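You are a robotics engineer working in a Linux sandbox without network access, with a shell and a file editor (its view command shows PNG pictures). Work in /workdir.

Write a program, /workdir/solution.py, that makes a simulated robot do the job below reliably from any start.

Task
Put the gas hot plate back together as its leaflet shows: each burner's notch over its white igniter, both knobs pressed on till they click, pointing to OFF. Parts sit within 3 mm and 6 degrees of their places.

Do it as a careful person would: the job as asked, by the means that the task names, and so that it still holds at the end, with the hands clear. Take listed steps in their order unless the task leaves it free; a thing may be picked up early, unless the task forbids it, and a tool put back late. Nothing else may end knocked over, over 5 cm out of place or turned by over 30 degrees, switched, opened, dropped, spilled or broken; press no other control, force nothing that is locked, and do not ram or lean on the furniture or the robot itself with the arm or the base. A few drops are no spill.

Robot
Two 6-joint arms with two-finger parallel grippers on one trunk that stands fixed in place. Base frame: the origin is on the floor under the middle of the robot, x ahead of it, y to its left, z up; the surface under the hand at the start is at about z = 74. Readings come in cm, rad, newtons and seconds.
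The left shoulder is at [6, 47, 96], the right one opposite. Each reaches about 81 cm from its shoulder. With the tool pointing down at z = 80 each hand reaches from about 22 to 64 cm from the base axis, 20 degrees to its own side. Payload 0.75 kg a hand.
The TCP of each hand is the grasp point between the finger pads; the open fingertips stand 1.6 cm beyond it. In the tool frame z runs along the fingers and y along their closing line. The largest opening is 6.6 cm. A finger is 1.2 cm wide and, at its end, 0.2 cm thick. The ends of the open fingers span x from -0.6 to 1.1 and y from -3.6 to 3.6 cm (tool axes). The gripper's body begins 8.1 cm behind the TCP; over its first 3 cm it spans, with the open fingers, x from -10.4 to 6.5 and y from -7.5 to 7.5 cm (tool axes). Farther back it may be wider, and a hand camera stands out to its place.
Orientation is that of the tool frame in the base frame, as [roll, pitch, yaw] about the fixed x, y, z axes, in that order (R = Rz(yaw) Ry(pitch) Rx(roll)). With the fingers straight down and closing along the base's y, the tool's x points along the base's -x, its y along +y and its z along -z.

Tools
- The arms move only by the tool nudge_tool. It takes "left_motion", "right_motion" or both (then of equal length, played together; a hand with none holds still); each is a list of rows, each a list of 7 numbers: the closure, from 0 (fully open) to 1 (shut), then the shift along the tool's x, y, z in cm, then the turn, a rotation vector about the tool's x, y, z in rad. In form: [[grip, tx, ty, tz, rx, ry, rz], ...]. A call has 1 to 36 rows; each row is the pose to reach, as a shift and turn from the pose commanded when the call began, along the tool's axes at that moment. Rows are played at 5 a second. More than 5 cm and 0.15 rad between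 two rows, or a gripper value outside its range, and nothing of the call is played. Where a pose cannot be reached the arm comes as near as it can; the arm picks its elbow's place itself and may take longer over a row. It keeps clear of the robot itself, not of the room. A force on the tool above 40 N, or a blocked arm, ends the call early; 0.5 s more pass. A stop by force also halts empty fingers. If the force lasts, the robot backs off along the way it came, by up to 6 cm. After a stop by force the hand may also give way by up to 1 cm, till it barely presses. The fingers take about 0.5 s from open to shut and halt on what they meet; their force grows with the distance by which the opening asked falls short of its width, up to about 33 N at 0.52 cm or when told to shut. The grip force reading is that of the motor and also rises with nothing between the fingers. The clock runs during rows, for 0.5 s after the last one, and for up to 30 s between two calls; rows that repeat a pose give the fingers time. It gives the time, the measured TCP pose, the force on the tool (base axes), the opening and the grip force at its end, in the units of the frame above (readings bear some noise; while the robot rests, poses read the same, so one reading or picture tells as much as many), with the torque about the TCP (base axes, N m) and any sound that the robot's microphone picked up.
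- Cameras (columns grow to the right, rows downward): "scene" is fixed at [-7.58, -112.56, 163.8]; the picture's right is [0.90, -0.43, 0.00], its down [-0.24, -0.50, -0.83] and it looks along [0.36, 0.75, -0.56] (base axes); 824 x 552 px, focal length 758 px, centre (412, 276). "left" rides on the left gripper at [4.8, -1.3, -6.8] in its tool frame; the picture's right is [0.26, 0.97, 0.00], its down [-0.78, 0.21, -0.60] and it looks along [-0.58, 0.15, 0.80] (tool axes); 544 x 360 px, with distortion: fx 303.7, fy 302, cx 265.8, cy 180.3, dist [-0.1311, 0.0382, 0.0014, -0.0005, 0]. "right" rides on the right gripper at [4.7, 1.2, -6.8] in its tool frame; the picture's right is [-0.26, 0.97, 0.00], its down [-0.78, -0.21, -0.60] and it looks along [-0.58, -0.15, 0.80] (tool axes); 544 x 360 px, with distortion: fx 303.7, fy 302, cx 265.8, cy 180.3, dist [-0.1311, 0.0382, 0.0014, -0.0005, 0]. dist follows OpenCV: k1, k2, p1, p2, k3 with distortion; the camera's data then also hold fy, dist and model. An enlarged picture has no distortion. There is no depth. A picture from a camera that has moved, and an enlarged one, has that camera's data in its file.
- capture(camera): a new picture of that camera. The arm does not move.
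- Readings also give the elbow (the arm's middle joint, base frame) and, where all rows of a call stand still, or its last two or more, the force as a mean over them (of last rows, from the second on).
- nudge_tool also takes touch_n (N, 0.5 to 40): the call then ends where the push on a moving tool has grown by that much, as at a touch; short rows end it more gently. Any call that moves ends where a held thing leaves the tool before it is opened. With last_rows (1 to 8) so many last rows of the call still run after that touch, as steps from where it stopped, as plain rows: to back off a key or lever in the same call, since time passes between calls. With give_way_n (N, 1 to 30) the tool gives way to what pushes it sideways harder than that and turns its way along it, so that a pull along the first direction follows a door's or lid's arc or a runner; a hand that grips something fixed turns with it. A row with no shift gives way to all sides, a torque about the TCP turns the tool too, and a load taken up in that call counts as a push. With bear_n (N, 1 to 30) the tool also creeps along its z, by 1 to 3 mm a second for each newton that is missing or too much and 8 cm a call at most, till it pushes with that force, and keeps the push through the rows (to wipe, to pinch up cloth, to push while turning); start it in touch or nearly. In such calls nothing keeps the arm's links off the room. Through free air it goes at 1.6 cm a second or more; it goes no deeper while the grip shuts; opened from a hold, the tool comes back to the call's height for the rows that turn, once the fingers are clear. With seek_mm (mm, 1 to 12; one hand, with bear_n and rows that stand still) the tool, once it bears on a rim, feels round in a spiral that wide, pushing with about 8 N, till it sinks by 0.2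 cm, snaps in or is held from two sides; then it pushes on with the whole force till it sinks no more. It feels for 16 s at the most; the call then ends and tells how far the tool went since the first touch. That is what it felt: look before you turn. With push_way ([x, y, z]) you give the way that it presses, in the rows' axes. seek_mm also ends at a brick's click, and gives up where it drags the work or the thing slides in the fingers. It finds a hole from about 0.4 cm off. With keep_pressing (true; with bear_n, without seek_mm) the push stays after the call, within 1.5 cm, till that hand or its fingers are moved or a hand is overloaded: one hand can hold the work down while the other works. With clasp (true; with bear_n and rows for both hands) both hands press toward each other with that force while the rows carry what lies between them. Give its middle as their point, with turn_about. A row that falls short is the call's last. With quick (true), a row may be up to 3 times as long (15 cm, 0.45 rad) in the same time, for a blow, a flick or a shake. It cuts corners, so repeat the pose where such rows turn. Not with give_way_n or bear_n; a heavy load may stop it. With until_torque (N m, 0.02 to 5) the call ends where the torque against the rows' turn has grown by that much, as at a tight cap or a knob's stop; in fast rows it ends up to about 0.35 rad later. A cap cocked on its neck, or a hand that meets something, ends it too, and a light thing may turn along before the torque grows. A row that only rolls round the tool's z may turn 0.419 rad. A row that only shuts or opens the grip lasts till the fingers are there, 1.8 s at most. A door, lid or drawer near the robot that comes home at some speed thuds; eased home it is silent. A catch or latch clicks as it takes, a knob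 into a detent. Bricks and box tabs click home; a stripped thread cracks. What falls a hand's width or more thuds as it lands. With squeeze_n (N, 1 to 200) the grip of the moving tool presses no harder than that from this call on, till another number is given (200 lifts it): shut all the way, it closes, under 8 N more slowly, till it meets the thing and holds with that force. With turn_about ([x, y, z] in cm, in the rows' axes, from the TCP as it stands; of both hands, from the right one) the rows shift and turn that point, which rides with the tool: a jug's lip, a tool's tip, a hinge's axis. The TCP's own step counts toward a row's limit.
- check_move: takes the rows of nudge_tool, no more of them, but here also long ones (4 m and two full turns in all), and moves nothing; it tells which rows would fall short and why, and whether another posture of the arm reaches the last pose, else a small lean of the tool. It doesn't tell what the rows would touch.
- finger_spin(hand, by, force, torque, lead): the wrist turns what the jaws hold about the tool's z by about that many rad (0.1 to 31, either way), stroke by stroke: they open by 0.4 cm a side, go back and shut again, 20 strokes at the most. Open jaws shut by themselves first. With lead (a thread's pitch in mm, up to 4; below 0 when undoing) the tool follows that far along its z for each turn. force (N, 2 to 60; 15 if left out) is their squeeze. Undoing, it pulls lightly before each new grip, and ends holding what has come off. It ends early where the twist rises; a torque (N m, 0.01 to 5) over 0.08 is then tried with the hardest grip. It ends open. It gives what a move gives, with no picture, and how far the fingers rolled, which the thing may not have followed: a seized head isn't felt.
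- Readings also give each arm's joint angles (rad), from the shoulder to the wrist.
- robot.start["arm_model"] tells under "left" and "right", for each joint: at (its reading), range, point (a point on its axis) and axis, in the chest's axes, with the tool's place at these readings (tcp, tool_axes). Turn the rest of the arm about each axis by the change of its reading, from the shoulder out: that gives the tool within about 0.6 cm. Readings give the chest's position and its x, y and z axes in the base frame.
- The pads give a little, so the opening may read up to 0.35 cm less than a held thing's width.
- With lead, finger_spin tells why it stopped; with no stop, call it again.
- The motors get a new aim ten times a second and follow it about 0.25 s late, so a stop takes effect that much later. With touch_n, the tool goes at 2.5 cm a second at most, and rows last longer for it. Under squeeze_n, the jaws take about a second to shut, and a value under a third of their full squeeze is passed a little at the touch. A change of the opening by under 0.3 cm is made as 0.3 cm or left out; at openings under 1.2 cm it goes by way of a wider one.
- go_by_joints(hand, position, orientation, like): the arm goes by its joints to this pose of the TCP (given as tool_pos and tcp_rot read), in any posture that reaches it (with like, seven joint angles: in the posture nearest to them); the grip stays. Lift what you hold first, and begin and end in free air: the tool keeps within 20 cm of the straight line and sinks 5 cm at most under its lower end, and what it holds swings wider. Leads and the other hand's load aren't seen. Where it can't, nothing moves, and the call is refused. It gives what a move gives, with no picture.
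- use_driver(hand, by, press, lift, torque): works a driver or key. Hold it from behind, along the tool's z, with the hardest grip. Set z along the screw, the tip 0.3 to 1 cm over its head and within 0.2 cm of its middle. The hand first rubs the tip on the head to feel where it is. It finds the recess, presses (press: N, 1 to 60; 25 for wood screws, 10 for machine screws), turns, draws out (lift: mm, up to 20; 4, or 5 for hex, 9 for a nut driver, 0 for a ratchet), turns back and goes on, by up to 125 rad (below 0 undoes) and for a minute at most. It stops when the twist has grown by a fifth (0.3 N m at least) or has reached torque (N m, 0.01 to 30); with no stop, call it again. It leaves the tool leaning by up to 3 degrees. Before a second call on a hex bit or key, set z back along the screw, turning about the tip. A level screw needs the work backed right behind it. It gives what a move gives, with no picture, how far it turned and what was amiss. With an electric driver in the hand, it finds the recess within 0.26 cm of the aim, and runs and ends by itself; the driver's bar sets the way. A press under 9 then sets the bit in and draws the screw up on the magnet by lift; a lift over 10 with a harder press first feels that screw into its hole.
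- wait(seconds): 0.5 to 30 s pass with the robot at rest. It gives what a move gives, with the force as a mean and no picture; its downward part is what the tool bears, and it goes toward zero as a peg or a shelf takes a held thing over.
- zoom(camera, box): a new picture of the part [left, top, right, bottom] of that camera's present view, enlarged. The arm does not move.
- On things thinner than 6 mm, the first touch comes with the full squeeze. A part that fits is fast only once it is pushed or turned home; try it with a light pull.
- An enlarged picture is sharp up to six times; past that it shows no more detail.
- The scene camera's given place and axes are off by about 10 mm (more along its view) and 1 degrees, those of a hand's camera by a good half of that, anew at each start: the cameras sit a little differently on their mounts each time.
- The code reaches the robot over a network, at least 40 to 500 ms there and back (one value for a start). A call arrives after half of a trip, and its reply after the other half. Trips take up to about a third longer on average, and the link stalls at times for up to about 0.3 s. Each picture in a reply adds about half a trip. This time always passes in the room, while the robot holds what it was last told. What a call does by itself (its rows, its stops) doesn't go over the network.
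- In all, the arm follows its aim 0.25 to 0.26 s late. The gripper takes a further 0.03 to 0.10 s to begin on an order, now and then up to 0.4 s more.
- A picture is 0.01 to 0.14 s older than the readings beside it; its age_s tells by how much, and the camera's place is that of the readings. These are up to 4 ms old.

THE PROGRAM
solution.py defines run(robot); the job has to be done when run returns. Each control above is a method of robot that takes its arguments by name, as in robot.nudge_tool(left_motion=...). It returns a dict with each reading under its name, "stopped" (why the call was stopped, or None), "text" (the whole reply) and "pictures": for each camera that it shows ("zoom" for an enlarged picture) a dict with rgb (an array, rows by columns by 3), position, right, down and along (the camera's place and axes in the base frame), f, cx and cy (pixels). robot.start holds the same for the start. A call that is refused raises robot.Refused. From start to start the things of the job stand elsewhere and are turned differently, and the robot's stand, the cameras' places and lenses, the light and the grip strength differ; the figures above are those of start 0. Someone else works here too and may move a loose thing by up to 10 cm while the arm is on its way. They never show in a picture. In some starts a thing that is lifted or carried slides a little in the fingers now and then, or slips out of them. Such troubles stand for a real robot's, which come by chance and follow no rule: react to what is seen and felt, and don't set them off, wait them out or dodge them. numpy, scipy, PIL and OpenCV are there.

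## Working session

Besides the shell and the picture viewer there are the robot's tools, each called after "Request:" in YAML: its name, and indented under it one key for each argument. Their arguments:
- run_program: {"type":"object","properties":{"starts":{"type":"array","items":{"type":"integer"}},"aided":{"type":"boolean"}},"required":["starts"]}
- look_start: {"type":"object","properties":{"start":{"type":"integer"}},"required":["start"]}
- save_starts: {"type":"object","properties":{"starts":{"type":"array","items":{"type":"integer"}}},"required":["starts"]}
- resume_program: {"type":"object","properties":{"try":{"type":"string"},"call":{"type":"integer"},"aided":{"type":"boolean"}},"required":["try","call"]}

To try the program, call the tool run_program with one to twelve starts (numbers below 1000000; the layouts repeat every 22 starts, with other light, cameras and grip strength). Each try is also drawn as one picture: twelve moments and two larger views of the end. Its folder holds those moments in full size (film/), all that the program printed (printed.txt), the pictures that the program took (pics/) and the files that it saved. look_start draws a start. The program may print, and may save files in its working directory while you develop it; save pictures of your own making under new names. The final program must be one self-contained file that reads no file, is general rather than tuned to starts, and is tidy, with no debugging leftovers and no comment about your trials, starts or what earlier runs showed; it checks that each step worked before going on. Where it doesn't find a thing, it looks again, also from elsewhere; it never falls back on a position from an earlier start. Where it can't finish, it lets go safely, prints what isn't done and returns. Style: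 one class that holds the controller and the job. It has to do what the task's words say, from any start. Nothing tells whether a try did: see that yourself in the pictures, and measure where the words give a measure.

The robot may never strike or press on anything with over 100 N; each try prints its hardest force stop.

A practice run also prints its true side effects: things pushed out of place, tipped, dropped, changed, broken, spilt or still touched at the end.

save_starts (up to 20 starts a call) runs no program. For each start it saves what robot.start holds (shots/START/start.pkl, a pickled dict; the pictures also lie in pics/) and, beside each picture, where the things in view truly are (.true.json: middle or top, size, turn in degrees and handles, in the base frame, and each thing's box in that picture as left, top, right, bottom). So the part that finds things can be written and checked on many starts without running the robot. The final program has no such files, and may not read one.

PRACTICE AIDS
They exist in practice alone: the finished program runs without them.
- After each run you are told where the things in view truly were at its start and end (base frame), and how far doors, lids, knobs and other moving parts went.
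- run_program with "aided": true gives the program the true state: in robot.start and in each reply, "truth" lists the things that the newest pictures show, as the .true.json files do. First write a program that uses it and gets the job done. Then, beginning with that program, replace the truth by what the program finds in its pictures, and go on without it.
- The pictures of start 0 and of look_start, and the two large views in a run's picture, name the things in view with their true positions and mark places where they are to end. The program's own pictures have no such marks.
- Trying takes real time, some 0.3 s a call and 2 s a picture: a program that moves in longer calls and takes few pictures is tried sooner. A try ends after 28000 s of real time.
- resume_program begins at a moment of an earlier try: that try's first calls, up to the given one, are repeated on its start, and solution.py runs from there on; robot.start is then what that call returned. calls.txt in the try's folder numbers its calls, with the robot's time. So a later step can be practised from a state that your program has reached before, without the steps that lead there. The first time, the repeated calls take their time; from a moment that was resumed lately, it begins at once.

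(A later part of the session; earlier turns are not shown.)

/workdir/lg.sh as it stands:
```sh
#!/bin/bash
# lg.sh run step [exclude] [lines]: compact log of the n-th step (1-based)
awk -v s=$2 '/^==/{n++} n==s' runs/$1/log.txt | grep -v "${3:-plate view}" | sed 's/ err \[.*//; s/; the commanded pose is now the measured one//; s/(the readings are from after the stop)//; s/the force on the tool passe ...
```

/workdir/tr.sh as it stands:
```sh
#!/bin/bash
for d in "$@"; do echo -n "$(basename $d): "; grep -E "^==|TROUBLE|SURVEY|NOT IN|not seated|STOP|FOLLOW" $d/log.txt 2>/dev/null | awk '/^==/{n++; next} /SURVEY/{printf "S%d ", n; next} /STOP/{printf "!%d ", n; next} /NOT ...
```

Request:
run_program:
  starts: [66,67,76,77,78,79,80,81,82,83,85,86]

```text
start 66: the program ran to its end; ended at 2408 s after 760 calls; force stops 0; side effects: none; picture: runs/052_start66/film.png
truly, at the start (base frame, cm): gas hot plate middle [56.4, -4.9, 79.1], turned -89.0 degrees; drip pan middle [45.3, 27.5, 75.9], turned 78.0 degrees; large burner middle [34.0, 13.7, 76.2], turned 78.0 degrees; large burner cap middle [34.8, 4.9, 75.8], turned 161.0 degrees; burner grate middle [62.5, 24.9, 76.7], turned 180.0 degrees; drip pan middle [40.7, -43.3, 75.9], turned 106.0 degrees; small burner middle [36.3, -28.5, 76.2], turned -135.0 degrees; small burner cap middle [34.7, -14.4, 75.8], turned 96.0 degrees; burner grate middle [58.4, -38.5, 77.3], turned 89.0 degrees; burner knob middle [37.1, -7.9, 76.5], turned -175.0 degrees; burner knob middle [31.3, -6.6, 76.0], turned 134.0 degrees; hot plate board middle [50.1, -5.0, 74.6], turned -89.0 degrees
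truly, at the end (base frame, cm): gas hot plate middle [56.5, -4.9, 79.1], turned -89.0 degrees; drip pan middle [58.3, 4.6, 81.5], turned -37.0 degrees; large burner middle [58.2, 4.7, 82.4], turned -89.0 degrees; large burner cap middle [58.2, 4.7, 83.4], turned 102.0 degrees; burner grate middle [58.2, 4.6, 82.9], turned -179.0 degrees; drip pan middle [58.7, -14.2, 81.5], turned -9.0 degrees; small burner middle [58.7, -14.3, 82.4], turned -91.0 degrees; small burner cap middle [58.6, -14.3, 83.4], turned -173.0 degrees; burner grate middle [58.7, -14.4, 82.9], turned -179.0 degrees; burner knob middle [47.1, 4.4, 82.4], turned -89.0 degrees; burner knob middle [47.6, -14.6, 82.4], turned -88.0 degrees
The hot plate is together.

start 67: the program ran to its end; ended at 2863 s after 868 calls; force stops 2, the hardest at 40 N; side effects: none; picture: runs/052_start67/film.png
truly, at the start (base frame, cm): gas hot plate middle [62.1, -10.8, 79.1], turned -91.0 degrees; drip pan middle [46.9, 24.7, 75.9], turned -75.0 degrees; large burner middle [38.0, 7.7, 76.0], turned -115.0 degrees; large burner cap middle [44.0, -0.5, 75.8], turned -91.0 degrees; burner grate middle [64.2, 26.2, 77.3], turned -104.0 degrees; drip pan middle [41.6, -47.0, 75.9], turned 148.0 degrees; small burner middle [56.8, -35.2, 76.2], turned -175.0 degrees; small burner cap middle [43.6, -21.9, 75.8], turned -91.0 degrees; burner grate middle [62.8, -46.6, 77.3], turned 1.0 degrees; burner knob middle [47.1, -8.9, 76.5], turned 100.0 degrees; burner knob middle [40.0, -12.5, 76.5], turned -88.0 degrees; hot plate board middle [55.8, -10.7, 74.6], turned -91.0 degrees
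truly, at the end (base frame, cm): gas hot plate middle [62.1, -10.8, 79.1], turned -91.0 degrees; drip pan middle [64.3, -1.4, 81.5], turned -24.0 degrees; large burner middle [64.3, -1.4, 82.4], turned -90.0 degrees; large burner cap middle [64.3, -1.4, 83.4], turned -62.0 degrees; burner grate middle [64.3, -1.3, 82.9], turned 179.0 degrees; drip pan middle [64.0, -20.2, 81.5], turned -25.0 degrees; small burner middle [63.9, -20.3, 82.4], turned -90.0 degrees; small burner cap middle [63.9, -20.3, 83.4], turned -32.0 degrees; burner grate middle [63.9, -20.2, 82.9], turned 89.0 degrees; burner knob middle [52.8, -20.1, 82.4], turned -91.0 degrees; burner knob middle [53.2, -1.1, 82.4], turned -91.0 degrees
Trying again: the knob is no longer where it lay.
The hot plate is together.

start 76: the program ran to its end; ended at 2444 s after 792 calls; force stops 0; side effects: none; picture: runs/052_start76/film.png
truly, at the start (base frame, cm): gas hot plate middle [56.8, 3.0, 79.1], turned -90.0 degrees; drip pan middle [36.4, 40.8, 75.9], turned 169.0 degrees; large burner middle [45.6, 28.9, 76.2], turned -75.0 degrees; large burner cap middle [35.9, 11.3, 75.8], turned 20.0 degrees; burner grate middle [61.9, 39.6, 77.3], turned -84.0 degrees; drip pan middle [36.0, -32.1, 75.9], turned -118.0 degrees; small burner middle [56.6, -22.1, 76.2], turned -75.0 degrees; small burner cap middle [34.0, -3.8, 75.8], turned 60.0 degrees; burner grate middle [62.0, -36.7, 76.7], turned -19.0 degrees; burner knob middle [35.5, 3.9, 76.5], turned 84.0 degrees; burner knob middle [31.6, -16.7, 76.0], turned -125.0 degrees; hot plate board middle [50.5, 3.0, 74.6], turned -90.0 degrees
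truly, at the end (base frame, cm): gas hot plate middle [56.8, 3.0, 79.1], turned -90.0 degrees; drip pan middle [58.8, 12.4, 81.5], turned -54.0 degrees; large burner middle [58.9, 12.5, 82.4], turned -89.0 degrees; large burner cap middle [59.0, 12.4, 83.4], turned -40.0 degrees; burner grate middle [58.8, 12.4, 82.9], turned -90.0 degrees; drip pan middle [58.7, -6.5, 81.5], turned 85.0 degrees; small burner middle [58.8, -6.5, 82.4], turned -91.0 degrees; small burner cap middle [58.8, -6.5, 83.4], turned -1.0 degrees; burner grate middle [58.8, -6.5, 82.9], turned 0.0 degrees; burner knob middle [47.7, 12.5, 82.4], turned -90.0 degrees; burner knob middle [47.7, -6.5, 82.4], turned -90.0 degrees
The hot plate is together.

start 77: the program ran to its end; ended at 2550 s after 864 calls; force stops 0; side effects: none; picture: runs/052_start77/film.png
truly, at the start (base frame, cm): gas hot plate middle [56.5, -4.9, 79.1], turned -89.0 degrees; drip pan middle [36.7, 32.8, 75.9], turned -70.0 degrees; large burner middle [34.7, 13.2, 76.2], turned 33.0 degrees; large burner cap middle [38.1, 4.8, 75.8], turned -89.0 degrees; burner grate middle [58.3, 29.1, 77.3], turned -92.0 degrees; drip pan middle [40.6, -44.7, 75.9], turned -107.0 degrees; small burner middle [36.9, -25.8, 76.2], turned -85.0 degrees; small burner cap middle [40.9, -15.4, 75.8], turned -88.0 degrees; burner grate middle [63.1, -33.6, 76.7], turned 6.0 degrees; burner knob middle [31.3, 3.0, 76.0], turned 20.0 degrees; burner knob middle [31.5, -6.5, 76.0], turned 28.0 degrees; hot plate board middle [50.2, -5.0, 74.6], turned -89.0 degrees
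truly, at the end (base frame, cm): gas hot plate middle [56.6, -4.9, 79.1], turned -89.0 degrees; drip pan middle [58.3, 4.6, 81.5], turned 98.0 degrees; large burner middle [58.4, 4.6, 82.4], turned -88.0 degrees; large burner cap middle [58.4, 4.7, 83.4], turned -132.0 degrees; burner grate middle [58.3, 4.7, 82.9], turned -89.0 degrees; drip pan middle [58.7, -14.3, 81.5], turned 71.0 degrees; small burner middle [58.7, -14.3, 82.4], turned -89.0 degrees; small burner cap middle [58.6, -14.3, 83.4], turned -57.0 degrees; burner grate middle [58.7, -14.3, 82.9], turned 1.0 degrees; burner knob middle [47.3, 4.4, 82.4], turned -88.0 degrees; burner knob middle [47.6, -14.6, 82.4], turned -89.0 degrees
The hot plate is together.

start 78: the program ran to its end; ended at 2261 s after 795 calls; force stops 0; side effects: none; picture: runs/052_start78/film.png
truly, at the start (base frame, cm): gas hot plate middle [52.8, -8.3, 79.1], turned -89.0 degrees; drip pan middle [33.3, 32.0, 75.9], turned 46.0 degrees; large burner middle [34.2, 13.4, 76.2], turned 171.0 degrees; large burner cap middle [31.8, 0.2, 75.8], turned 86.0 degrees; burner grate middle [54.5, 28.2, 77.3], turned 98.0 degrees; drip pan middle [33.2, -44.1, 75.9], turned 150.0 degrees; small burner middle [30.5, -27.6, 76.2], turned -131.0 degrees; small burner cap middle [34.8, -20.2, 75.8], turned -89.0 degrees; burner grate middle [57.1, -36.8, 77.3], turned -91.0 degrees; burner knob middle [49.1, 14.7, 76.5], turned 83.0 degrees; burner knob middle [32.5, -9.2, 76.5], turned -65.0 degrees; hot plate board middle [46.5, -8.5, 74.6], turned -89.0 degrees
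truly, at the end (base frame, cm): gas hot plate middle [52.8, -8.3, 79.1], turned -89.0 degrees; drip pan middle [54.5, 1.3, 81.5], turned -133.0 degrees; large burner middle [54.6, 1.2, 82.4], turned -89.0 degrees; large burner cap middle [54.6, 1.1, 83.4], turned 115.0 degrees; burner grate middle [54.5, 1.3, 82.9], turned -179.0 degrees; drip pan middle [54.9, -17.7, 81.5], turned 52.0 degrees; small burner middle [55.0, -17.7, 82.4], turned -89.0 degrees; small burner cap middle [55.1, -17.6, 83.4], turned -58.0 degrees; burner grate middle [55.0, -17.6, 82.9], turned 1.0 degrees; burner knob middle [43.9, -18.0, 82.4], turned -88.0 degrees; burner knob middle [43.5, 1.0, 82.4], turned -88.0 degrees
The hot plate is together.

start 79: the program ran to its end; ended at 2223 s after 833 calls; force stops 0; side effects: none; picture: runs/052_start79/film.png
truly, at the start (base frame, cm): gas hot plate middle [58.1, -12.2, 79.1], turned -88.0 degrees; drip pan middle [41.6, 22.6, 75.9], turned 168.0 degrees; large burner middle [39.2, 6.2, 76.2], turned -128.0 degrees; large burner cap middle [35.9, -3.7, 75.8], turned 161.0 degrees; burner grate middle [60.1, 26.8, 76.7], turned 162.0 degrees; drip pan middle [39.0, -50.5, 75.9], turned -125.0 degrees; small burner middle [36.6, -31.2, 76.2], turned -95.0 degrees; small burner cap middle [39.9, -18.1, 75.8], turned 125.0 degrees; burner grate middle [61.3, -48.0, 77.3], turned -72.0 degrees; burner knob middle [43.1, -30.3, 76.5], turned 7.0 degrees; hot plate board middle [51.8, -12.4, 74.6], turned -88.0 degrees
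truly, at the end (base frame, cm): gas hot plate middle [58.1, -12.2, 79.1], turned -88.0 degrees; drip pan middle [59.9, -2.7, 81.5], turned 54.0 degrees; large burner middle [59.8, -2.7, 82.4], turned -88.0 degrees; large burner cap middle [59.8, -2.7, 83.4], turned 118.0 degrees; burner grate middle [59.7, -2.7, 82.9], turned 92.0 degrees; drip pan middle [60.4, -21.6, 81.5], turned 122.0 degrees; small burner middle [60.4, -21.5, 82.4], turned -89.0 degrees; small burner cap middle [60.4, -21.6, 83.4], turned -23.0 degrees; burner grate middle [60.3, -21.6, 82.9], turned -88.0 degrees; burner knob middle [48.7, -3.0, 82.4], turned -88.0 degrees; burner knob middle [49.3, -22.0, 82.4], turned -89.0 degrees
The hot plate is together.

start 80: the program ran to its end; ended at 1826 s after 674 calls; force stops 0; side effects: none; picture: runs/052_start80/film.png
truly, at the start (base frame, cm): gas hot plate middle [57.6, -13.9, 79.1], turned -91.0 degrees; drip pan middle [38.6, 25.5, 75.9], turned 95.0 degrees; large burner middle [35.0, 6.9, 76.2], turned -71.0 degrees; large burner cap middle [39.5, -3.6, 75.8], turned -91.0 degrees; burner grate middle [60.2, 22.7, 77.3], turned -12.0 degrees; drip pan middle [40.5, -53.7, 75.9], turned -148.0 degrees; small burner middle [36.6, -37.2, 76.2], turned -145.0 degrees; small burner cap middle [40.7, -23.4, 75.8], turned 147.0 degrees; burner grate middle [59.8, -48.6, 77.3], turned 55.0 degrees; burner knob middle [35.6, -12.0, 76.5], turned -138.0 degrees; burner knob middle [44.3, -41.9, 76.5], turned 74.0 degrees; hot plate board middle [51.3, -13.8, 74.6], turned -91.0 degrees
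truly, at the end (base frame, cm): gas hot plate middle [57.6, -13.9, 79.1], turned -91.0 degrees; drip pan middle [59.7, -4.4, 81.5], turned -179.0 degrees; large burner middle [59.7, -4.4, 82.4], turned -91.0 degrees; large burner cap middle [59.8, -4.4, 83.4], turned -66.0 degrees; burner grate middle [59.7, -4.5, 82.9], turned -1.0 degrees; drip pan middle [59.4, -23.4, 81.5], turned 116.0 degrees; small burner middle [59.4, -23.4, 82.4], turned -90.0 degrees; small burner cap middle [59.5, -23.4, 83.4], turned 172.0 degrees; burner grate middle [59.4, -23.4, 82.9], turned 89.0 degrees; burner knob middle [48.7, -4.3, 82.4], turned -91.0 degrees; burner knob middle [48.4, -23.3, 82.4], turned -91.0 degrees
The hot plate is together.

start 81: the program ran to its end; ended at 2636 s after 919 calls; force stops 2, the hardest at 40 N; side effects: none; picture: runs/052_start81/film.png
truly, at the start (base frame, cm): gas hot plate middle [56.3, -3.3, 79.1], turned -91.0 degrees; drip pan middle [36.9, 29.1, 75.9], turned -15.0 degrees; large burner middle [38.3, 14.7, 76.2], turned -93.0 degrees; large burner cap middle [38.2, 7.1, 75.8], turned -91.0 degrees; burner grate middle [60.2, 37.7, 76.7], turned 125.0 degrees; drip pan middle [35.3, -41.5, 75.9], turned 169.0 degrees; small burner middle [41.8, -30.6, 76.2], turned 4.0 degrees; small burner cap middle [33.1, -10.8, 75.8], turned 145.0 degrees; burner grate middle [53.2, -43.4, 76.7], turned -171.0 degrees; burner knob middle [40.7, -0.5, 76.5], turned -43.0 degrees; burner knob middle [31.3, 3.1, 76.0], turned -172.0 degrees; hot plate board middle [50.0, -3.1, 74.6], turned -91.0 degrees
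truly, at the end (base frame, cm): gas hot plate middle [56.3, -3.3, 79.1], turned -91.0 degrees; drip pan middle [58.4, 6.2, 81.5], turned 163.0 degrees; large burner middle [58.5, 6.2, 82.4], turned -90.0 degrees; large burner cap middle [58.5, 6.1, 83.4], turned -137.0 degrees; burner grate middle [58.5, 6.2, 82.9], turned 179.0 degrees; drip pan middle [58.1, -12.8, 81.5], turned -28.0 degrees; small burner middle [58.1, -12.8, 82.4], turned -90.0 degrees; small burner cap middle [58.1, -12.7, 83.4], turned -139.0 degrees; burner grate middle [58.1, -12.7, 82.9], turned -1.0 degrees; burner knob middle [47.4, 6.4, 82.4], turned -91.0 degrees; burner knob middle [47.0, -12.6, 82.4], turned -91.0 degrees
Trying again: the knob is no longer where it lay.
The hot plate is together.

start 82: the program ran to its end; ended at 2499 s after 812 calls; force stops 0; side effects: none; picture: runs/052_start82/film.png
truly, at the start (base frame, cm): gas hot plate middle [56.5, -4.4, 79.1], turned -89.0 degrees; drip pan middle [37.6, 31.8, 75.9], turned 8.0 degrees; large burner middle [38.0, 14.4, 76.2], turned -129.0 degrees; large burner cap middle [38.1, 5.4, 75.8], turned -89.0 degrees; burner grate middle [61.2, 27.8, 77.3], turned 98.0 degrees; drip pan middle [35.9, -43.8, 75.9], turned -64.0 degrees; small burner middle [55.8, -29.8, 76.2], turned 30.0 degrees; small burner cap middle [38.1, -23.4, 75.8], turned -17.0 degrees; burner grate middle [61.3, -43.5, 76.7], turned -5.0 degrees; burner knob middle [36.8, -1.8, 76.5], turned 31.0 degrees; burner knob middle [36.2, -15.6, 76.5], turned 20.0 degrees; hot plate board middle [50.2, -4.5, 74.6], turned -89.0 degrees
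truly, at the end (base frame, cm): gas hot plate middle [56.5, -4.4, 79.1], turned -89.0 degrees; drip pan middle [58.4, 5.0, 81.5], turned 175.0 degrees; large burner middle [58.4, 5.0, 82.4], turned -90.0 degrees; large burner cap middle [58.4, 5.0, 83.4], turned -139.0 degrees; burner grate middle [58.4, 5.1, 82.9], turned 90.0 degrees; drip pan middle [58.6, -13.8, 81.5], turned 150.0 degrees; small burner middle [58.5, -13.9, 82.4], turned -89.0 degrees; small burner cap middle [58.4, -13.9, 83.4], turned -165.0 degrees; burner grate middle [58.5, -13.9, 82.9], turned 1.0 degrees; burner knob middle [47.3, 5.0, 82.4], turned -89.0 degrees; burner knob middle [47.5, -14.0, 82.4], turned -90.0 degrees
Trying again: the large burner is no longer where it lay.
The hot plate is together.

start 83: the program ran to its end; ended at 2391 s after 756 calls; force stops 0; side effects: none; picture: runs/052_start83/film.png
truly, at the start (base frame, cm): gas hot plate middle [56.2, 8.6, 79.1], turned -91.0 degrees; drip pan middle [40.1, 46.8, 75.9], turned 64.0 degrees; large burner middle [35.5, 28.6, 76.2], turned -108.0 degrees; large burner cap middle [40.0, 20.5, 75.8], turned -173.0 degrees; burner grate middle [59.3, 49.2, 76.7], turned 135.0 degrees; drip pan middle [42.5, -24.4, 75.9], turned -174.0 degrees; small burner middle [33.4, -10.1, 76.2], turned 150.0 degrees; small burner cap middle [37.8, -2.6, 75.8], turned -91.0 degrees; burner grate middle [58.0, -22.4, 77.3], turned -91.0 degrees; burner knob middle [31.2, 13.4, 76.0], turned 47.0 degrees; burner knob middle [32.7, 4.5, 76.5], turned 131.0 degrees; hot plate board middle [49.9, 8.7, 74.6], turned -91.0 degrees
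truly, at the end (base frame, cm): gas hot plate middle [56.3, 8.6, 79.1], turned -91.0 degrees; drip pan middle [58.3, 18.0, 81.5], turned 163.0 degrees; large burner middle [58.5, 18.0, 82.4], turned -90.0 degrees; large burner cap middle [58.5, 18.0, 83.4], turned 157.0 degrees; burner grate middle [58.4, 18.0, 82.9], turned 89.0 degrees; drip pan middle [58.1, -1.0, 81.5], turned 99.0 degrees; small burner middle [58.1, -0.9, 82.4], turned -90.0 degrees; small burner cap middle [58.0, -0.9, 83.4], turned -46.0 degrees; burner grate middle [58.1, -1.0, 82.9], turned -91.0 degrees; burner knob middle [47.3, 18.2, 82.4], turned -90.0 degrees; burner knob middle [47.1, -0.8, 82.4], turned -90.0 degrees
The hot plate is together.

start 85: the program ran to its end; ended at 2293 s after 783 calls; force stops 0; side effects: none; picture: runs/052_start85/film.png
truly, at the start (base frame, cm): gas hot plate middle [51.8, 8.0, 79.1], turned -90.0 degrees; drip pan middle [31.6, 41.4, 75.9], turned -8.0 degrees; large burner middle [34.9, 28.2, 76.2], turned -121.0 degrees; large burner cap middle [34.5, 13.7, 75.8], turned 96.0 degrees; burner grate middle [51.0, 43.9, 77.3], turned 92.0 degrees; drip pan middle [36.9, -29.2, 75.9], turned -64.0 degrees; small burner middle [28.5, -11.1, 76.2], turned 77.0 degrees; small burner cap middle [34.1, 0.6, 75.8], turned 33.0 degrees; burner grate middle [56.3, -31.6, 76.7], turned -76.0 degrees; burner knob middle [26.7, 0.5, 76.0], turned -166.0 degrees; burner knob middle [52.0, 31.1, 76.5], turned -153.0 degrees; hot plate board middle [45.5, 8.0, 74.6], turned -90.0 degrees
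truly, at the end (base frame, cm): gas hot plate middle [51.8, 8.0, 79.1], turned -90.0 degrees; drip pan middle [53.9, 17.4, 81.5], turned 100.0 degrees; large burner middle [53.8, 17.5, 82.4], turned -91.0 degrees; large burner cap middle [53.8, 17.5, 83.4], turned 81.0 degrees; burner grate middle [53.8, 17.5, 82.9], turned -180.0 degrees; drip pan middle [53.8, -1.5, 81.5], turned 118.0 degrees; small burner middle [53.9, -1.4, 82.4], turned -88.0 degrees; small burner cap middle [53.9, -1.4, 83.4], turned 18.0 degrees; burner grate middle [53.8, -1.5, 82.9], turned 0.0 degrees; burner knob middle [42.7, -1.5, 82.4], turned -90.0 degrees; burner knob middle [42.7, 17.5, 82.4], turned -90.0 degrees
The hot plate is together.

start 86: the program ran to its end; ended at 2215 s after 790 calls; force stops 0; side effects: none; picture: runs/052_start86/film.png
truly, at the start (base frame, cm): gas hot plate middle [56.9, -11.1, 79.1], turned -90.0 degrees; drip pan middle [44.2, 20.6, 75.9], turned -176.0 degrees; large burner middle [38.5, 7.8, 76.2], turned -130.0 degrees; large burner cap middle [38.6, -1.2, 75.8], turned -90.0 degrees; burner grate middle [58.9, 20.0, 77.3], turned -90.0 degrees; drip pan middle [38.5, -46.5, 75.9], turned -108.0 degrees; small burner middle [32.6, -29.2, 75.9], turned 176.0 degrees; small burner cap middle [40.1, -18.5, 75.8], turned 22.0 degrees; burner grate middle [59.3, -51.6, 77.3], turned -28.0 degrees; burner knob middle [34.7, -8.0, 76.5], turned 169.0 degrees; burner knob middle [54.8, -34.0, 76.5], turned -52.0 degrees; hot plate board middle [50.6, -11.1, 74.6], turned -90.0 degrees
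truly, at the end (base frame, cm): gas hot plate middle [57.0, -11.0, 79.1], turned -90.0 degrees; drip pan middle [58.9, -1.4, 81.5], turned 83.0 degrees; large burner middle [58.9, -1.6, 82.4], turned -90.0 degrees; large burner cap middle [58.8, -1.6, 83.4], turned -59.0 degrees; burner grate middle [58.8, -1.5, 82.9], turned -90.0 degrees; drip pan middle [59.0, -20.5, 81.5], turned 88.0 degrees; small burner middle [59.0, -20.5, 82.4], turned -90.0 degrees; small burner cap middle [58.9, -20.5, 83.4], turned 53.0 degrees; burner grate middle [58.9, -20.5, 82.9], turned 90.0 degrees; burner knob middle [47.8, -1.6, 82.4], turned -90.0 degrees; burner knob middle [47.9, -20.6, 82.4], turned -90.0 degrees
Trying again: the drip pan is no longer where it lay.
The hot plate is together.
```

```bash
cd /workdir; cp -r src src_052; ./tr.sh runs/052_*; grep -h "^tint" runs/052_*/log.txt | paste - - | cut -c1-120 | head -12; cat runs/052_*/printed.txt | sort | uniq -c
```

```text
052_start66: S0 
052_start67: S0 [1 knob is no longer where it lay] S1 r1 !1 !3 r5 r13 
052_start76: S0 r2 N2 
052_start77: S0 r1 N1 r2 r6 
052_start78: S0 r1 r2 
052_start79: S0 S1 r1 r2 r6 S14 
052_start80: S0 
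052_start81: S0 [1 knob is no longer where it lay] S1 r1 r1 r2 !14 !14 
052_start82: S0 r1 N4 [5 large burner is no longer where it lay] S5 
052_start83: S0 N2 r5 [6    FOLLOWED plate [54.76  8.61 80.9 ] -0] 
052_start85: S0 S0 r2 N6 
052_start86: S0 [4 drip pan is no longer where it lay] S4 [5    FOLLOWED plate [ 56.04 -11.18  80.84]] 
tint left [4.848 4.852 4.816]	tint right [4.766 4.934 5.   ]
tint left [4.836 4.814 4.827]	tint right [4.8   4.828 4.843]
tint left [4.88  4.875 4.852]	tint right [5.005 4.971 4.936]
tint right [5.027 5.01  5.006]	tint left [4.954 4.975 4.969]
tint left [4.89  4.853 4.825]	tint right [4.965 4.934 4.901]
tint left [4.825 4.82  4.784]	tint right [4.878 4.81  4.716]
tint right [4.956 4.999 4.979]	tint left [4.995 5.048 5.031]
tint left [4.84  4.837 4.82 ]	tint right [5.027 5.022 4.989]
tint left [4.683 4.639 4.553]	tint right [4.843 4.812 4.741]
tint left [4.893 4.896 4.864]	tint right [4.992 4.955 4.906]
tint left [4.739 4.726 4.663]	tint right [4.946 4.899 4.808]
tint left [4.829 4.871 4.887]	tint right [5.029 5.063 5.1  ]
     12 The hot plate is together.
      1 Trying again: the drip pan is no longer where it lay.
      2 Trying again: the knob is no longer where it lay.
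      1 Trying again: the large burner is no longer where it lay.
```

```bash
cd /workdir; sed -n 1,224p src/b_shapes.py
```

```text
# ---------------------------------------------------------------- solid models

GROUND, RED, BLACK, STEEL, BRASS, WHITE, MIRROR, HOLE, WOOD = range(9)


def contrast_table():
    """For two materials, the mix of red, green and blue in which the first is the brighter."""
    table = np.zeros((9, 9, 3))
    for first, second, mix in (
            (RED, GROUND, (0.8, -1.3, 0)), (RED, BLACK, (1, -0.4, 0)), (RED, STEEL, (0.6, -0.7, -0.5)),
            (RED, WHITE, (0, -0.5, -0.5)), (RED, BRASS, (0.5, -1.5, 1)),
            (BLACK, GROUND, (-0.4, -0.4, -0.2)), (BLACK, STEEL, (-0.4, -0.4, -0.2)),
            (BLACK, BRASS, (-0.8, -0.4, 0)), (BLACK, WHITE, (-0.3, -0.3, -0.3)),
            (BRASS, GROUND, (0.3, 0.3, -1.3)), (BRASS, HOLE, (0.5, 0.3, -1.3)), (BRASS, STEEL, (0.5, 0.2, -1)),
            (STEEL, GROUND, (-1, 0, 1.4)), (STEEL, MIRROR, (-1, 0, 1.4))):
        table[first, second], table[second, first] = mix, np.negative(mix)
    return table


CONTRAST = contrast_table()


def tube(inner, outer, low, high, material, at=(0, 0), wall=None, rounding=0.0):
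    return (*at, inner, outer - rounding, low + rounding, high - rounding,
            material, material if wall is None else wall, rounding)


def block(xs, ys, zs, material, rounding=0.0):
    limits = np.sort([xs, ys, zs]) + [rounding, -rounding]
    return (*limits.ravel(), material, rounding)


def solid(tubes=(), blocks=(), step=0.2, roughness=0.0, most_in_ring=110):
    """A model of upright tubes and blocks, with points along its edges.

    Rounded pieces are kept as their sharp cores; the hull has them at full size.
    """
    tubes, blocks = np.reshape(tubes, (-1, 9)), np.reshape(blocks, (-1, 8))
    edges = []
    for x, y, inner, outer, low, high, _, _, rounding in tubes:
        for radius, z in zip(*grid([r for r in (inner, outer) if r], [low, high] if high - low > 0.05 else [high])):
            points = ring(radius, z, int(np.clip(6.3 * radius / step, 12, most_in_ring)))
            edges.append(np.c_[points + [x, y, 0], unit(np.cross([0, 0, 1], points)), np.full(len(points), rounding)])
    for *limits, _, rounding in blocks:
        limits = np.reshape(limits, (3, 2))
        flat = limits[Z, 1] - limits[Z, 0] < 0.05
        for axis in (X, Y) if flat else (X, Y, Z):
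            values = [limits[X], limits[Y], limits[Z, 1:] if flat else limits[Z]]
            count = int(np.clip((limits[axis, 1] - limits[axis, 0]) / step, 1, 40))
            values[axis] = np.linspace(*limits[axis], 2 * count + 1)[1::2]
            points = np.c_[tuple(grid(*values))]
            edges.append(np.c_[points, np.tile([*np.eye(3)[axis], rounding], (len(points), 1))])
    hull = Record(tubes=tubes + tubes[:, -1:] * [0, 0, 0, 1, -1, 1, 0, 0, 0],
                  blocks=blocks + blocks[:, -1:] * [-1, 1, -1, 1, -1, 1, 0, 0])
    return Record(tubes=tubes, blocks=blocks, hull=hull, edges=np.vstack(edges), roughness=roughness)


def cast(shape, eye, rays):
    """How far along each ray from the eye the shape is met, and its material there."""
    rays = np.where(np.abs(rays) < 1e-9, 1e-9, rays)
    dx, dy, dz = rays.T[..., None]
    x, y, inner, outer, low, high, material, wall, _ = shape.tubes.T
    x, y, flat = x - eye[X], y - eye[Y], dx * dx + dy * dy
    middle, aside = (dx * x + dy * y) / flat, (dx * y - dy * x) ** 2 / flat
    outside, bore = (np.sqrt(np.maximum(r * r - aside, 0) / flat) for r in (outer, inner))
    first, last = np.sort([(low - eye[Z]) / dz, (high - eye[Z]) / dz], axis=0)
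    near = np.maximum(first, middle - outside)
    materials = np.where(near > first, wall, material)
    in_bore = np.abs(near - middle) < bore
    near, materials = np.where(in_bore, middle + bore, near), np.where(in_bore, material, materials)
    depths = np.where((near < np.minimum(last, middle + outside)) & (near > 0), near, np.inf)

    near, far = 0, np.inf
    for axis in (X, Y, Z):
        a, b = (shape.blocks[:, 2 * axis + k] - eye[axis] for k in (0, 1))
        a, b = a / rays[:, axis, None], b / rays[:, axis, None]
        near, far = np.maximum(near, np.minimum(a, b)), np.minimum(far, np.maximum(a, b))
    depths = np.hstack([depths, np.where(near < far, near, np.inf)])
    materials = np.hstack([materials, np.broadcast_to(shape.blocks[:, 6], near.shape)])
    nearest = np.arange(len(rays)), depths.argmin(1)
    return depths[nearest], np.where(np.isfinite(depths[nearest]), materials[nearest], GROUND).astype(int)


# The plate's frame lies in the middle of its top, x from the knobs toward the burners.
PLATE_HEIGHT = 5.6
BURNER_X, KNOB_X, SEAT_Y, FOOT = 2.8, -8.3, 9.5, 6.6
LETTER_STROKES = (
    (-0.50, 0.60, 3.57, 3.85), (-0.50, 0.60, 2.88, 3.16), (-0.06, 0.19, 2.98, 3.72), (-0.50, 0.60, 2.45, 2.73),
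    (-0.38, 0.48, -2.57, -2.33), (-0.38, -0.17, -2.99, -2.38),
    (2.56, 3.48, 0.01, 0.25), (3.28, 3.48, -0.46, 0.12), (2.88, 3.09, -0.44, 0.12),
    (2.56, 3.48, -0.78, -0.54), (3.28, 3.48, -1.25, -0.68), (2.88, 3.09, -1.23, -0.68))


def plate_shape():
    tubes, blocks = [], [block((-10.97, 10.97), (-18.97, 18.97), (-4.5, 0), RED, 0.91)]
    for y, peg, igniter in ((SEAT_Y, 1.0, 2.35), (-SEAT_Y, 0.71, 1.75)):
        tubes += [tube(0, 0.79, 0, 0.445, BLACK, (BURNER_X + i, y + j))
                  for i in (FOOT, -FOOT) for j in (FOOT, -FOOT)]
        tubes += [tube(0, 2.865, 0.29, 0.59, STEEL, (BURNER_X, y)),
                  tube(0, 2.95, 0, 0.25, STEEL, (BURNER_X, y)),
                  tube(0, peg, 0.3, 1.55, BRASS, (BURNER_X, y), rounding=0.2),
                  tube(0, 0.2, 0.4, 2.1, WHITE, (BURNER_X - igniter, y), rounding=0.08),
                  tube(0, 0.7, 0.03, 0.05, STEEL, (KNOB_X, y)),
                  tube(0, 0.28, 0, 1.2, BRASS, (KNOB_X, y), rounding=0.08),
                  tube(0.25, 0.485, 0, 0.02, WHITE, (KNOB_X + 3.02, y + 0.815)),
                  tube(0.23, 0.455, 0, 0.02, WHITE, (KNOB_X + 0.05, y - 3.465))]
        blocks += [block((KNOB_X + x0, KNOB_X + x1), (y + y0, y + y1), (0, 0.02), WHITE)
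                   for x0, x1, y0, y1 in LETTER_STROKES]
    return solid(tubes, blocks, 0.25)


PLATE = plate_shape()
PLATE_BODY = solid(blocks=[block((-11, 11), (-19, 19), (-4.5, 0), RED)], step=10)

TABLE_Z, BOARD_THICKNESS, TABLE_BEFORE_BOARD = 74.0, 1.2, 2.5
BOARD_HALF = np.array([17.5, 44.0])
BOARD = solid(blocks=[block(*np.outer(BOARD_HALF, [-1, 1]), (-BOARD_THICKNESS, 0), WOOD)], step=10)


# A part's frame lies in the middle of its underside, x toward a knob's mark or a burner's notch.
def grip(holds, depth, width, opening, cost=0.0, most_lean=46, seats=True, flat=False):
    """Tool poses at every lean for holds whose y is the closing line; the fingertips go so deep below them.

    Its play is how far the part may lie off the planned pose; flat faces can only turn about the closing line.
    """
    index, lean = grid(np.arange(len(holds)), DEG * np.arange(-20, most_lean + 1, 3))
    beyond = (depth - 0.55 * np.abs(np.sin(lean))) / np.cos(lean)
    hands = holds[index] @ hand_pose(0, lean) @ shift(-PAD_X, 0, beyond - TIP_Z)
    costs = np.broadcast_to(cost, len(holds))[index] + ((lean - 10 * DEG) / (28 * DEG)) ** 2
    return Record(hands=hands, costs=costs, width=width, opening=min(opening, FULL_OPENING),
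                  low=holds[0, Z, 3] - depth, seats=seats,
                  play=np.array([0.2, 0.04, 0.2, 0.005 if flat else 0.02, 0.025, 0.005 if flat else 0.06]))


def part_kind(name, shape, radius, height, turns, material, seat, entry, grips, tips=(0,), waist=None, step=None):
    """A kind of part.

    turns is its symmetry, entry the depth of its seat and tips how far it may go in tipped. A small
    round part has a waist, the height of its widest belt, and may have a step that rings one of its faces.
    """
    return Record(**locals())


AROUND = DEG * np.arange(0, 360, 5)
FALLEN = 50 * DEG


def grip_across(kind, pose):
    """The grip on the waist of a part that has fallen over; the farther upright it can turn it, the cheaper."""
    holds = shift(0, 0, kind.waist) @ turn(Z, AROUND)
    ups = (pose @ holds)[:, Z, :3]
    holds = (holds @ turn(Y, np.arctan2(ups[:, X], ups[:, Z])))[np.abs(ups[:, Y]) < 0.06]
    across = grip(holds, min(kind.height - kind.waist - 0.08, 0.8), 2 * kind.radius, 2 * kind.radius + 1.6, seats=False)
    lean_when_upright = np.arctan2(across.hands[:, Z, X], -across.hands[:, Z, Z])
    across.costs += 15 * np.maximum(np.abs(lean_when_upright + 16 * DEG) - 59 * DEG, 0)
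    across.low = -kind.radius * np.sin(tilt_of(pose))
    return across


def knob_kind():
    shape = solid([tube(0, 1.7, 0, 1.2, BLACK)],
                  [block((-1.65, 1.65), (-0.6, 0.6), (1.2, 2.7), BLACK, 0.3),
                   block((0.29, 1.47), (-0.14, 0.14), (2.69, 2.71), WHITE)], 0.12)
    by_ridge = grip(shift(0, 0, 2.1) @ turn(Z, [0, np.pi]), 0.7, 1.2, 3.0, most_lean=49, flat=True)
    by_skirt = grip(shift(0, 0, 0.9) @ turn(Z, AROUND[::2]), 0.7, 3.4, 5.0, 2.0, seats=False)
    return part_kind("knob", shape, radius=1.7, height=2.7, turns=1, material=BLACK,
                     seat=shift(KNOB_X, 0, 0.15), entry=1.1, grips=[by_ridge, by_skirt], waist=0.6)


def pan_kind():
    shape = solid([tube(5.85, 6.03, 0.2, 1.43, STEEL, wall=MIRROR), tube(3.12, 5.9, 0.1, 0.2, STEEL, wall=MIRROR)],
                  step=0.14, roughness=0.03, most_in_ring=240)
    around, sign = grid(AROUND[::2], [1, -1])
    wall = turn(Z, around) @ shift(5.76, 0, 1.0) @ turn(Y, 14 * DEG) @ turn(Z, sign * np.pi / 2)
    return part_kind("drip pan", shape, radius=6.0, height=1.5, turns=36, material=STEEL,
                     seat=shift(BURNER_X, 0, 0), entry=2.1, grips=[grip(wall, 0.6, 0.2, 1.6)])


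def burner_kind(name, radius, bore):
    shape = solid([tube(0, radius, 0.06, 1.25, BRASS), tube(0, bore, 1.25, 1.26, HOLE),
                   tube(radius - 0.95, radius - 0.07, 1.25, 1.98, BRASS)],
                  [block((radius - 0.79, radius + 0.1), (-0.37, 0.37), (1.98, 1.99), HOLE)], 0.1, 0.05)
    beside_notch = shift(0, 0, 1.3) @ turn(Z, AROUND[np.abs(np.cos(AROUND)) > np.sin(1.15 / radius)])
    return part_kind(name, shape, radius, height=2.0, turns=1, material=BRASS,
                     seat=shift(BURNER_X, 0, 0.6) @ turn(Z, np.pi), entry=1.5, tips=[0, 3 * DEG, 6 * DEG],
                     grips=[grip(beside_notch, 0.8, 2 * radius, 2 * radius + 1.6)],
                     waist=1.0, step=Record(radius=radius - 0.95, z=1.98, on_top=True))


def cap_kind(name, radius):
    shape = solid([tube(0, radius, 0.5, 1.02, BLACK, rounding=0.08), tube(0, radius - 1.2, 0, 0.5, BLACK)], step=0.15)
    return part_kind(name, shape, radius, height=1.2, turns=24, material=BLACK,
                     seat=shift(BURNER_X, 0, 2.0), entry=0.5, tips=[0, 3 * DEG, 6 * DEG],
                     grips=[grip(shift(0, 0, 0.8) @ turn(Z, AROUND[::2]), 0.6, 2 * radius, 2 * radius + 1.6)],
                     waist=0.76, step=Record(radius=radius - 1.2, z=1.4, on_top=False))


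def grate_kind():
    tubes = [tube(0, 0.35, 0, 2.1, BLACK, (i, j), rounding=0.15) for i in (FOOT, -FOOT) for j in (FOOT, -FOOT)]
    blocks = []
    for sign in (1, -1):
        for across, along, zs in (((6.2, 7), (-7, 7), (1.97, 2.97)), ((3.4, 7), (-0.35, 0.35), (2.97, 4.17))):
            across = sign * np.array(across)
            blocks += [block(across, along, zs, BLACK, 0.15), block(along, across, zs, BLACK, 0.15)]
    quarter, back = grid(np.arange(4) * np.pi / 2, [0, np.pi])
    by_spoke = grip(turn(Z, quarter) @ shift(0, 5.2, 4.1) @ turn(Z, back), 0.85, 3.6, 5.2, most_lean=55)
    quarter, along, back = grid(np.arange(4) * np.pi / 2, [-3.8, 3.8], [0, np.pi])
    by_frame = grip(turn(Z, quarter) @ shift(along, FOOT, 2.6) @ turn(Z, back), 0.95, 0.8, 2.4, 25.0)
    return part_kind("grate", solid(tubes, blocks, 0.35), radius=9.9, height=4.2, turns=4, material=BLACK,
                     seat=shift(BURNER_X, 0, 0), entry=0.8, grips=[by_spoke, by_frame])


KNOB, PAN, GRATE = knob_kind(), pan_kind(), grate_kind()
LARGE_BURNER, SMALL_BURNER = burner_kind("large burner", 2.8, 1.125), burner_kind("small burner", 2.2, 0.83)
LARGE_CAP, SMALL_CAP = cap_kind("large cap", 2.9), cap_kind("small cap", 2.3)

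KINDS = (GRATE, PAN, LARGE_BURNER, SMALL_BURNER, LARGE_CAP, SMALL_CAP, KNOB)

# The leaflet's steps in their order, each with the y of its seat on the plate.
STEPS = ((KNOB, SEAT_Y), (KNOB, -SEAT_Y), (PAN, SEAT_Y), (PAN, -SEAT_Y),
         (LARGE_BURNER, SEAT_Y), (SMALL_BURNER, -SEAT_Y), (LARGE_CAP, SEAT_Y), (SMALL_CAP, -SEAT_Y),
         (GRATE, SEAT_Y), (GRATE, -SEAT_Y))
```

```bash
cd /workdir; grep -B8 -A6 FOLLOWED runs/052_start83/log.txt | cut -c1-150; echo; grep -B8 -A4 FOLLOWED runs/052_start86/log.txt | cut -c1-150; grep "^calibrated" runs/052_start8[36]/log.txt; echo; ./lg.sh 052_start79 14 | cut -c1-1800
```

```text
      [fit66] small burner 0.90 132 n3 [57.29 -0.89 83.81] tilt 0.1 yaw 179.8
      held width 4.26 [ 0.041 -0.028 -0.212  0.002 -0.     0.001]
      plate 0.89 84 [ 0.01  -0.008  0.059  0.    -0.     0.001]
      settle 0 miss 0.17 h -0.04 err [ 0.01  0.04 -0.14 -0.58 -0.25  0.87]
      [fit67] small burner 0.84 124 n4 [57.34 -1.08 83.56] tilt 0.4 yaw 179.0
      held width 4.26 [ 0.096 -0.012 -0.299  0.006 -0.003 -0.007]
      plate 0.32 29 [ 0.075  0.017  0.02  -0.    -0.     0.   ]
      plate 0.32 29 [ 0.076  0.017  0.02  -0.    -0.    -0.   ]
   FOLLOWED plate [54.76  8.61 80.9 ] -0.9809179625489536
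   place tip 0 [0.66 0.95 0.97 0.42 0.57 2.49]
      [fit68] small burner 0.94 139 n1 [57.53 -1.12 85.64] tilt 0.7 yaw 179.0
      held width 4.26 [ 0.071 -0.019 -0.272  0.002 -0.003  0.002]
      plate 0.82 120 [0.015 0.011 0.004 0.001 0.    0.002]
      [fit69] small burner 0.83 122 n3 [57.38 -0.94 83.59] tilt 0.5 yaw 179.6
      held width 4.26 [ 0.075 -0.013 -0.275  0.002 -0.003  0.002]

      [fit54] large burner 0.88 152 n1 [58.48 -1.59 83.39] tilt 0.6 yaw -179.3
      held width 5.54 [ 0.342 -0.003 -0.206  0.001  0.007  0.001]
      plate 0.73 67 [0.048 0.048 0.079 0.001 0.    0.   ]
      settle 1 miss 0.32 h -0.43 err [-0.16 -0.28 -0.09 -0.01 -0.33  0.03]
      [fit55] large burner 0.91 156 n1 [58.94 -1.65 84.01] tilt 0.3 yaw -179.7
      held width 5.54 [ 0.343 -0.011 -0.226  0.002  0.007  0.002]
      plate 0.40 36 [-0.008  0.02  -0.048 -0.     0.     0.   ]
      plate 0.40 36 [-0.008  0.02  -0.048 -0.     0.     0.   ]
   FOLLOWED plate [ 56.04 -11.18  80.84] 0.5159610432252847
   place tip 0 [0.63 0.95 0.96 0.42 0.59 2.57]
      [fit56] large burner 0.86 148 n3 [58.74 -1.84 86.13] tilt 0.7 yaw -179.6
      held width 5.54 [ 0.308 -0.009 -0.196 -0.003  0.006  0.009]
      plate 0.89 135 [ 0.062  0.003  0.111  0.001 -0.     0.001]
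runs/052_start83/log.txt:calibrated [54.75  8.65 80.9 ] -0.73 rms [0.64 0.74 0.98 0.86 1.26 0.45] 18
runs/052_start86/log.txt:calibrated [ 56.02 -11.21  80.84] 0.44 rms [0.88 0.49 0.98 1.03 1.23 0.65] 18

== grate -9.5 1895.2|[fit125] grate 0.03 24 n14 [61.24 -48.22 75.3 ] tilt 0.6 yaw 18.2|[fit126] grate 0.01 6 n14 [61.24 -48.22 75.3 ] tilt 0.6 yaw 18.2|SURVEY 3 6|found grate 0.98 [56. -48.3 75.3] tilt 0 yaw 18|[fit127] grate 0.96 679 n1 [56.01 -48.29 75.29] tilt 0.1 yaw 17.5|[fit128] grate 0.95 676 n1 [56.01 -48.28 75.29] tilt 0.0 yaw 17.5|plan cost 0.9 right w3.6 lean 19 None [inf inf 0.9 25.6]|[fit129] grate 0.96 204 n1 [56.03 -48.24 75.37] tilt 0.1 yaw 17.5|[fit130] grate 0.96 192 n1 [56. -48.22 75.36] tilt 0.1 yaw 17.6|settle 0 miss 0.14 h 0.15|lower -0.02 [0.14 0.1 0.38] [5.0, -1.3, 4.2]|lower -0.28 [0.08 0.08 0.07] [5.6, -1.1, 4.6]|lower -0.48 [0.07 0.09 -0.15] [3.9, -0.3, 4.9]|at grasp [0.016 0.092 0.162 -0.002 -0.003 0. ]|width 3.57|[fit131] grate 0.92 105 n1 [56.36 -48.74 78.91] tilt 1.9 yaw 17.5|held width 3.57 [-0.102 -0.016 -0.217 0.016 -0.008 0.003]|place tip 0 [0.36 0.72 1.2 0.33 1.12 1.78]|heave False 3.7 2.18 left 1.3 [0.58 1.46] [6.1, -2.1, -11.0]|heave False 3.7 2.09 left -0.8 [0.54 1.46] [7.4, -2.4, -10.3]|[fit132] grate 0.92 103 n1 [60.2 -22.05 85.87] tilt 0.4 yaw 1.4|held width 3.57 [-0.098 -0.015 -0.23 0.016 -0.007 0.004]|plate 0.96 159 [0.015 0.038 0.023 -0. 0. 0. ]|[fit133] grate 0.89 98 n1 [60.51 -21.67 83.03] tilt 0.6 yaw 1.6|held width 3.57 [-0.082 -0.016 -0.255 0.009 -0.003 0.002]|plate 0.93 101 [-0.013 0.065 0.018 0. 0. 0. ]|settle 0 miss 0.13 h 0.43|[fit134] grate 0.94 101 n1 [60.54 -21.68 83.01] tilt 0.9 yaw 1.5|held width 3.57 [-0.066 -0.015 -0.285 0.002 0. 0.001]|plate 0.94 102 [0.022 0.022 0.034 -0. 0. 0. ]|settle 1 miss 0.16 h 0.35|[fit135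] grate 0.87 98 n3 [60.24 -21.93 82.55] tilt 0.5 yaw 1.5|held width 3.57 [-0.095 -0.018 -0.239 0.012 -0.006 0.003]|plate 0.94 103 [-0.023 0.043 0.022 -0. 0. 0. ]|settle 2 miss 0.25 h 0.03|[fit136] gr
```

```bash
cd /workdir; for s in 76 77 82 83 85; do echo "--- $s"; grep -B13 -A1 "NOT IN" runs/052_start$s/log.txt | grep -v "plate \|fit" | sed 's/ err.*//' | awk '{$1=$1};1' | paste -sd'|' | cut -c1-900; done
```

```text
--- 76
held width 1.08 [ 0.126 0.002 0.078 -0.001 -0.001 -0.001]|place tip 0 [ 0.88 0.71 1.28 -0.32 0.89 -2. ]|held width 1.08 [ 0.118 -0.002 0.091 -0.001 0. -0.001]|held width 1.08 [ 0.122 -0.002 0.082 -0. 0. -0.001]|settle 0 miss 0.06 h 0.03|lower 0.06 [0.06 0.11 0.8 ] [2.5, 5.3, 14.3]|lower -0.62 [0.09 0.13 0.77] [-7.6, -5.3, 17.6]|lower -0.76 [0.11 0.13 0.77] [-0.7, 1.3, 19.4]|NOT IN|place tip 0 [ 0.88 0.71 1.27 -0.32 0.89 -2. ]
--- 77
held width 1.08 [-0.021 0.019 -0.001 0. -0.002 0.001]|held width 1.08 [-0.019 0.018 -0.005 0.001 -0.002 0.001]|settle 0 miss 0.14 h 0.18|held width 1.08 [-0.017 0.017 -0.014 0.001 -0.002 0.001]|settle 1 miss 0.06 h -0.04|lower 0.13 [ 0.05 -0.14 0.82] [1.8, -5.0, 11.7]|lower -0.57 [ 0.1 -0.17 0.74] [-0.1, -2.8, 17.5]|lower -0.69 [ 0.1 -0.17 0.73] [-3.1, 1.4, 17.9]|NOT IN|place tip 0 [ 0.97 0.77 1.19 -0.51 0.92 -1.98]
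--- 82
settle 0 miss 0.16 h 0.16|held width 0.11 [-0.376 -0.02 -0.392 0.003 0.004 0.001]|settle 1 miss 0.18 h 0.07|held width 0.11 [-0.375 -0.019 -0.391 0.003 0.004 0.001]|settle 2 miss 0.01 h 0.09|lower 0.02 [-0.03 0.18 0.91] [-1.2, -1.1, 12.4]|lower -0.77 [-0.12 0.23 0.58] [-8.3, -6.8, 18.2]|lower -0.8 [-0.12 0.26 0.57] [-11.2, -7.9, 18.4]|NOT IN|place tip 0 [0.54 0.71 1.35 0.24 0.81 1.72]
--- 83
settle 0 miss 0.15 h -0.30|held width 1.09 [-0.027 0.009 -0.004 -0. -0.007 -0. ]|settle 1 miss 0.16 h -0.16|held width 1.09 [-0.03 0.008 0.001 -0. -0.006 -0. ]|settle 2 miss 0.06 h 0.14|lower -0.16 [ 0.05 -0.02 0.7 ] [-5.8, 7.4, 9.9]|lower -0.74 [ 0.08 -0.05 0.67] [-4.7, 3.4, 16.5]|lower -0.98 [ 0.09 -0.06 0.66] [-7.7, 8.7, 17.6]|NOT IN|place tip 0 [ 0.98 0.92 0.88 -0.37 1.07 -2.06]
--- 85
held width 4.25 [-0.046 -0.011 -0.205 0.005 -0.004 -0.017]|settle 0 miss 0.29 h -0.48|held width 4.25 [-0.051 -0.011 -0.203 0.002 -0.004 -0.009]|settle 1 miss 0.06 h -0.01|lower 0.14 [-0.05 0.05 0.46] [1.8, 2.9, 4.6]|lower -0.2 [-0.01 0.05 0.43] [2.5, 2.5, 8.8]|lower -0.51 [0.03 0.07 0.42] [-3.3, -3.2, 10.8]|lower -0.68 [0.08 0.08 0.37] [-3.9, -3.9, 9.8]|NOT IN|place tip 6 [ 0.81 0.89 0.98 -0.19 0.77 -2.8 ]
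```

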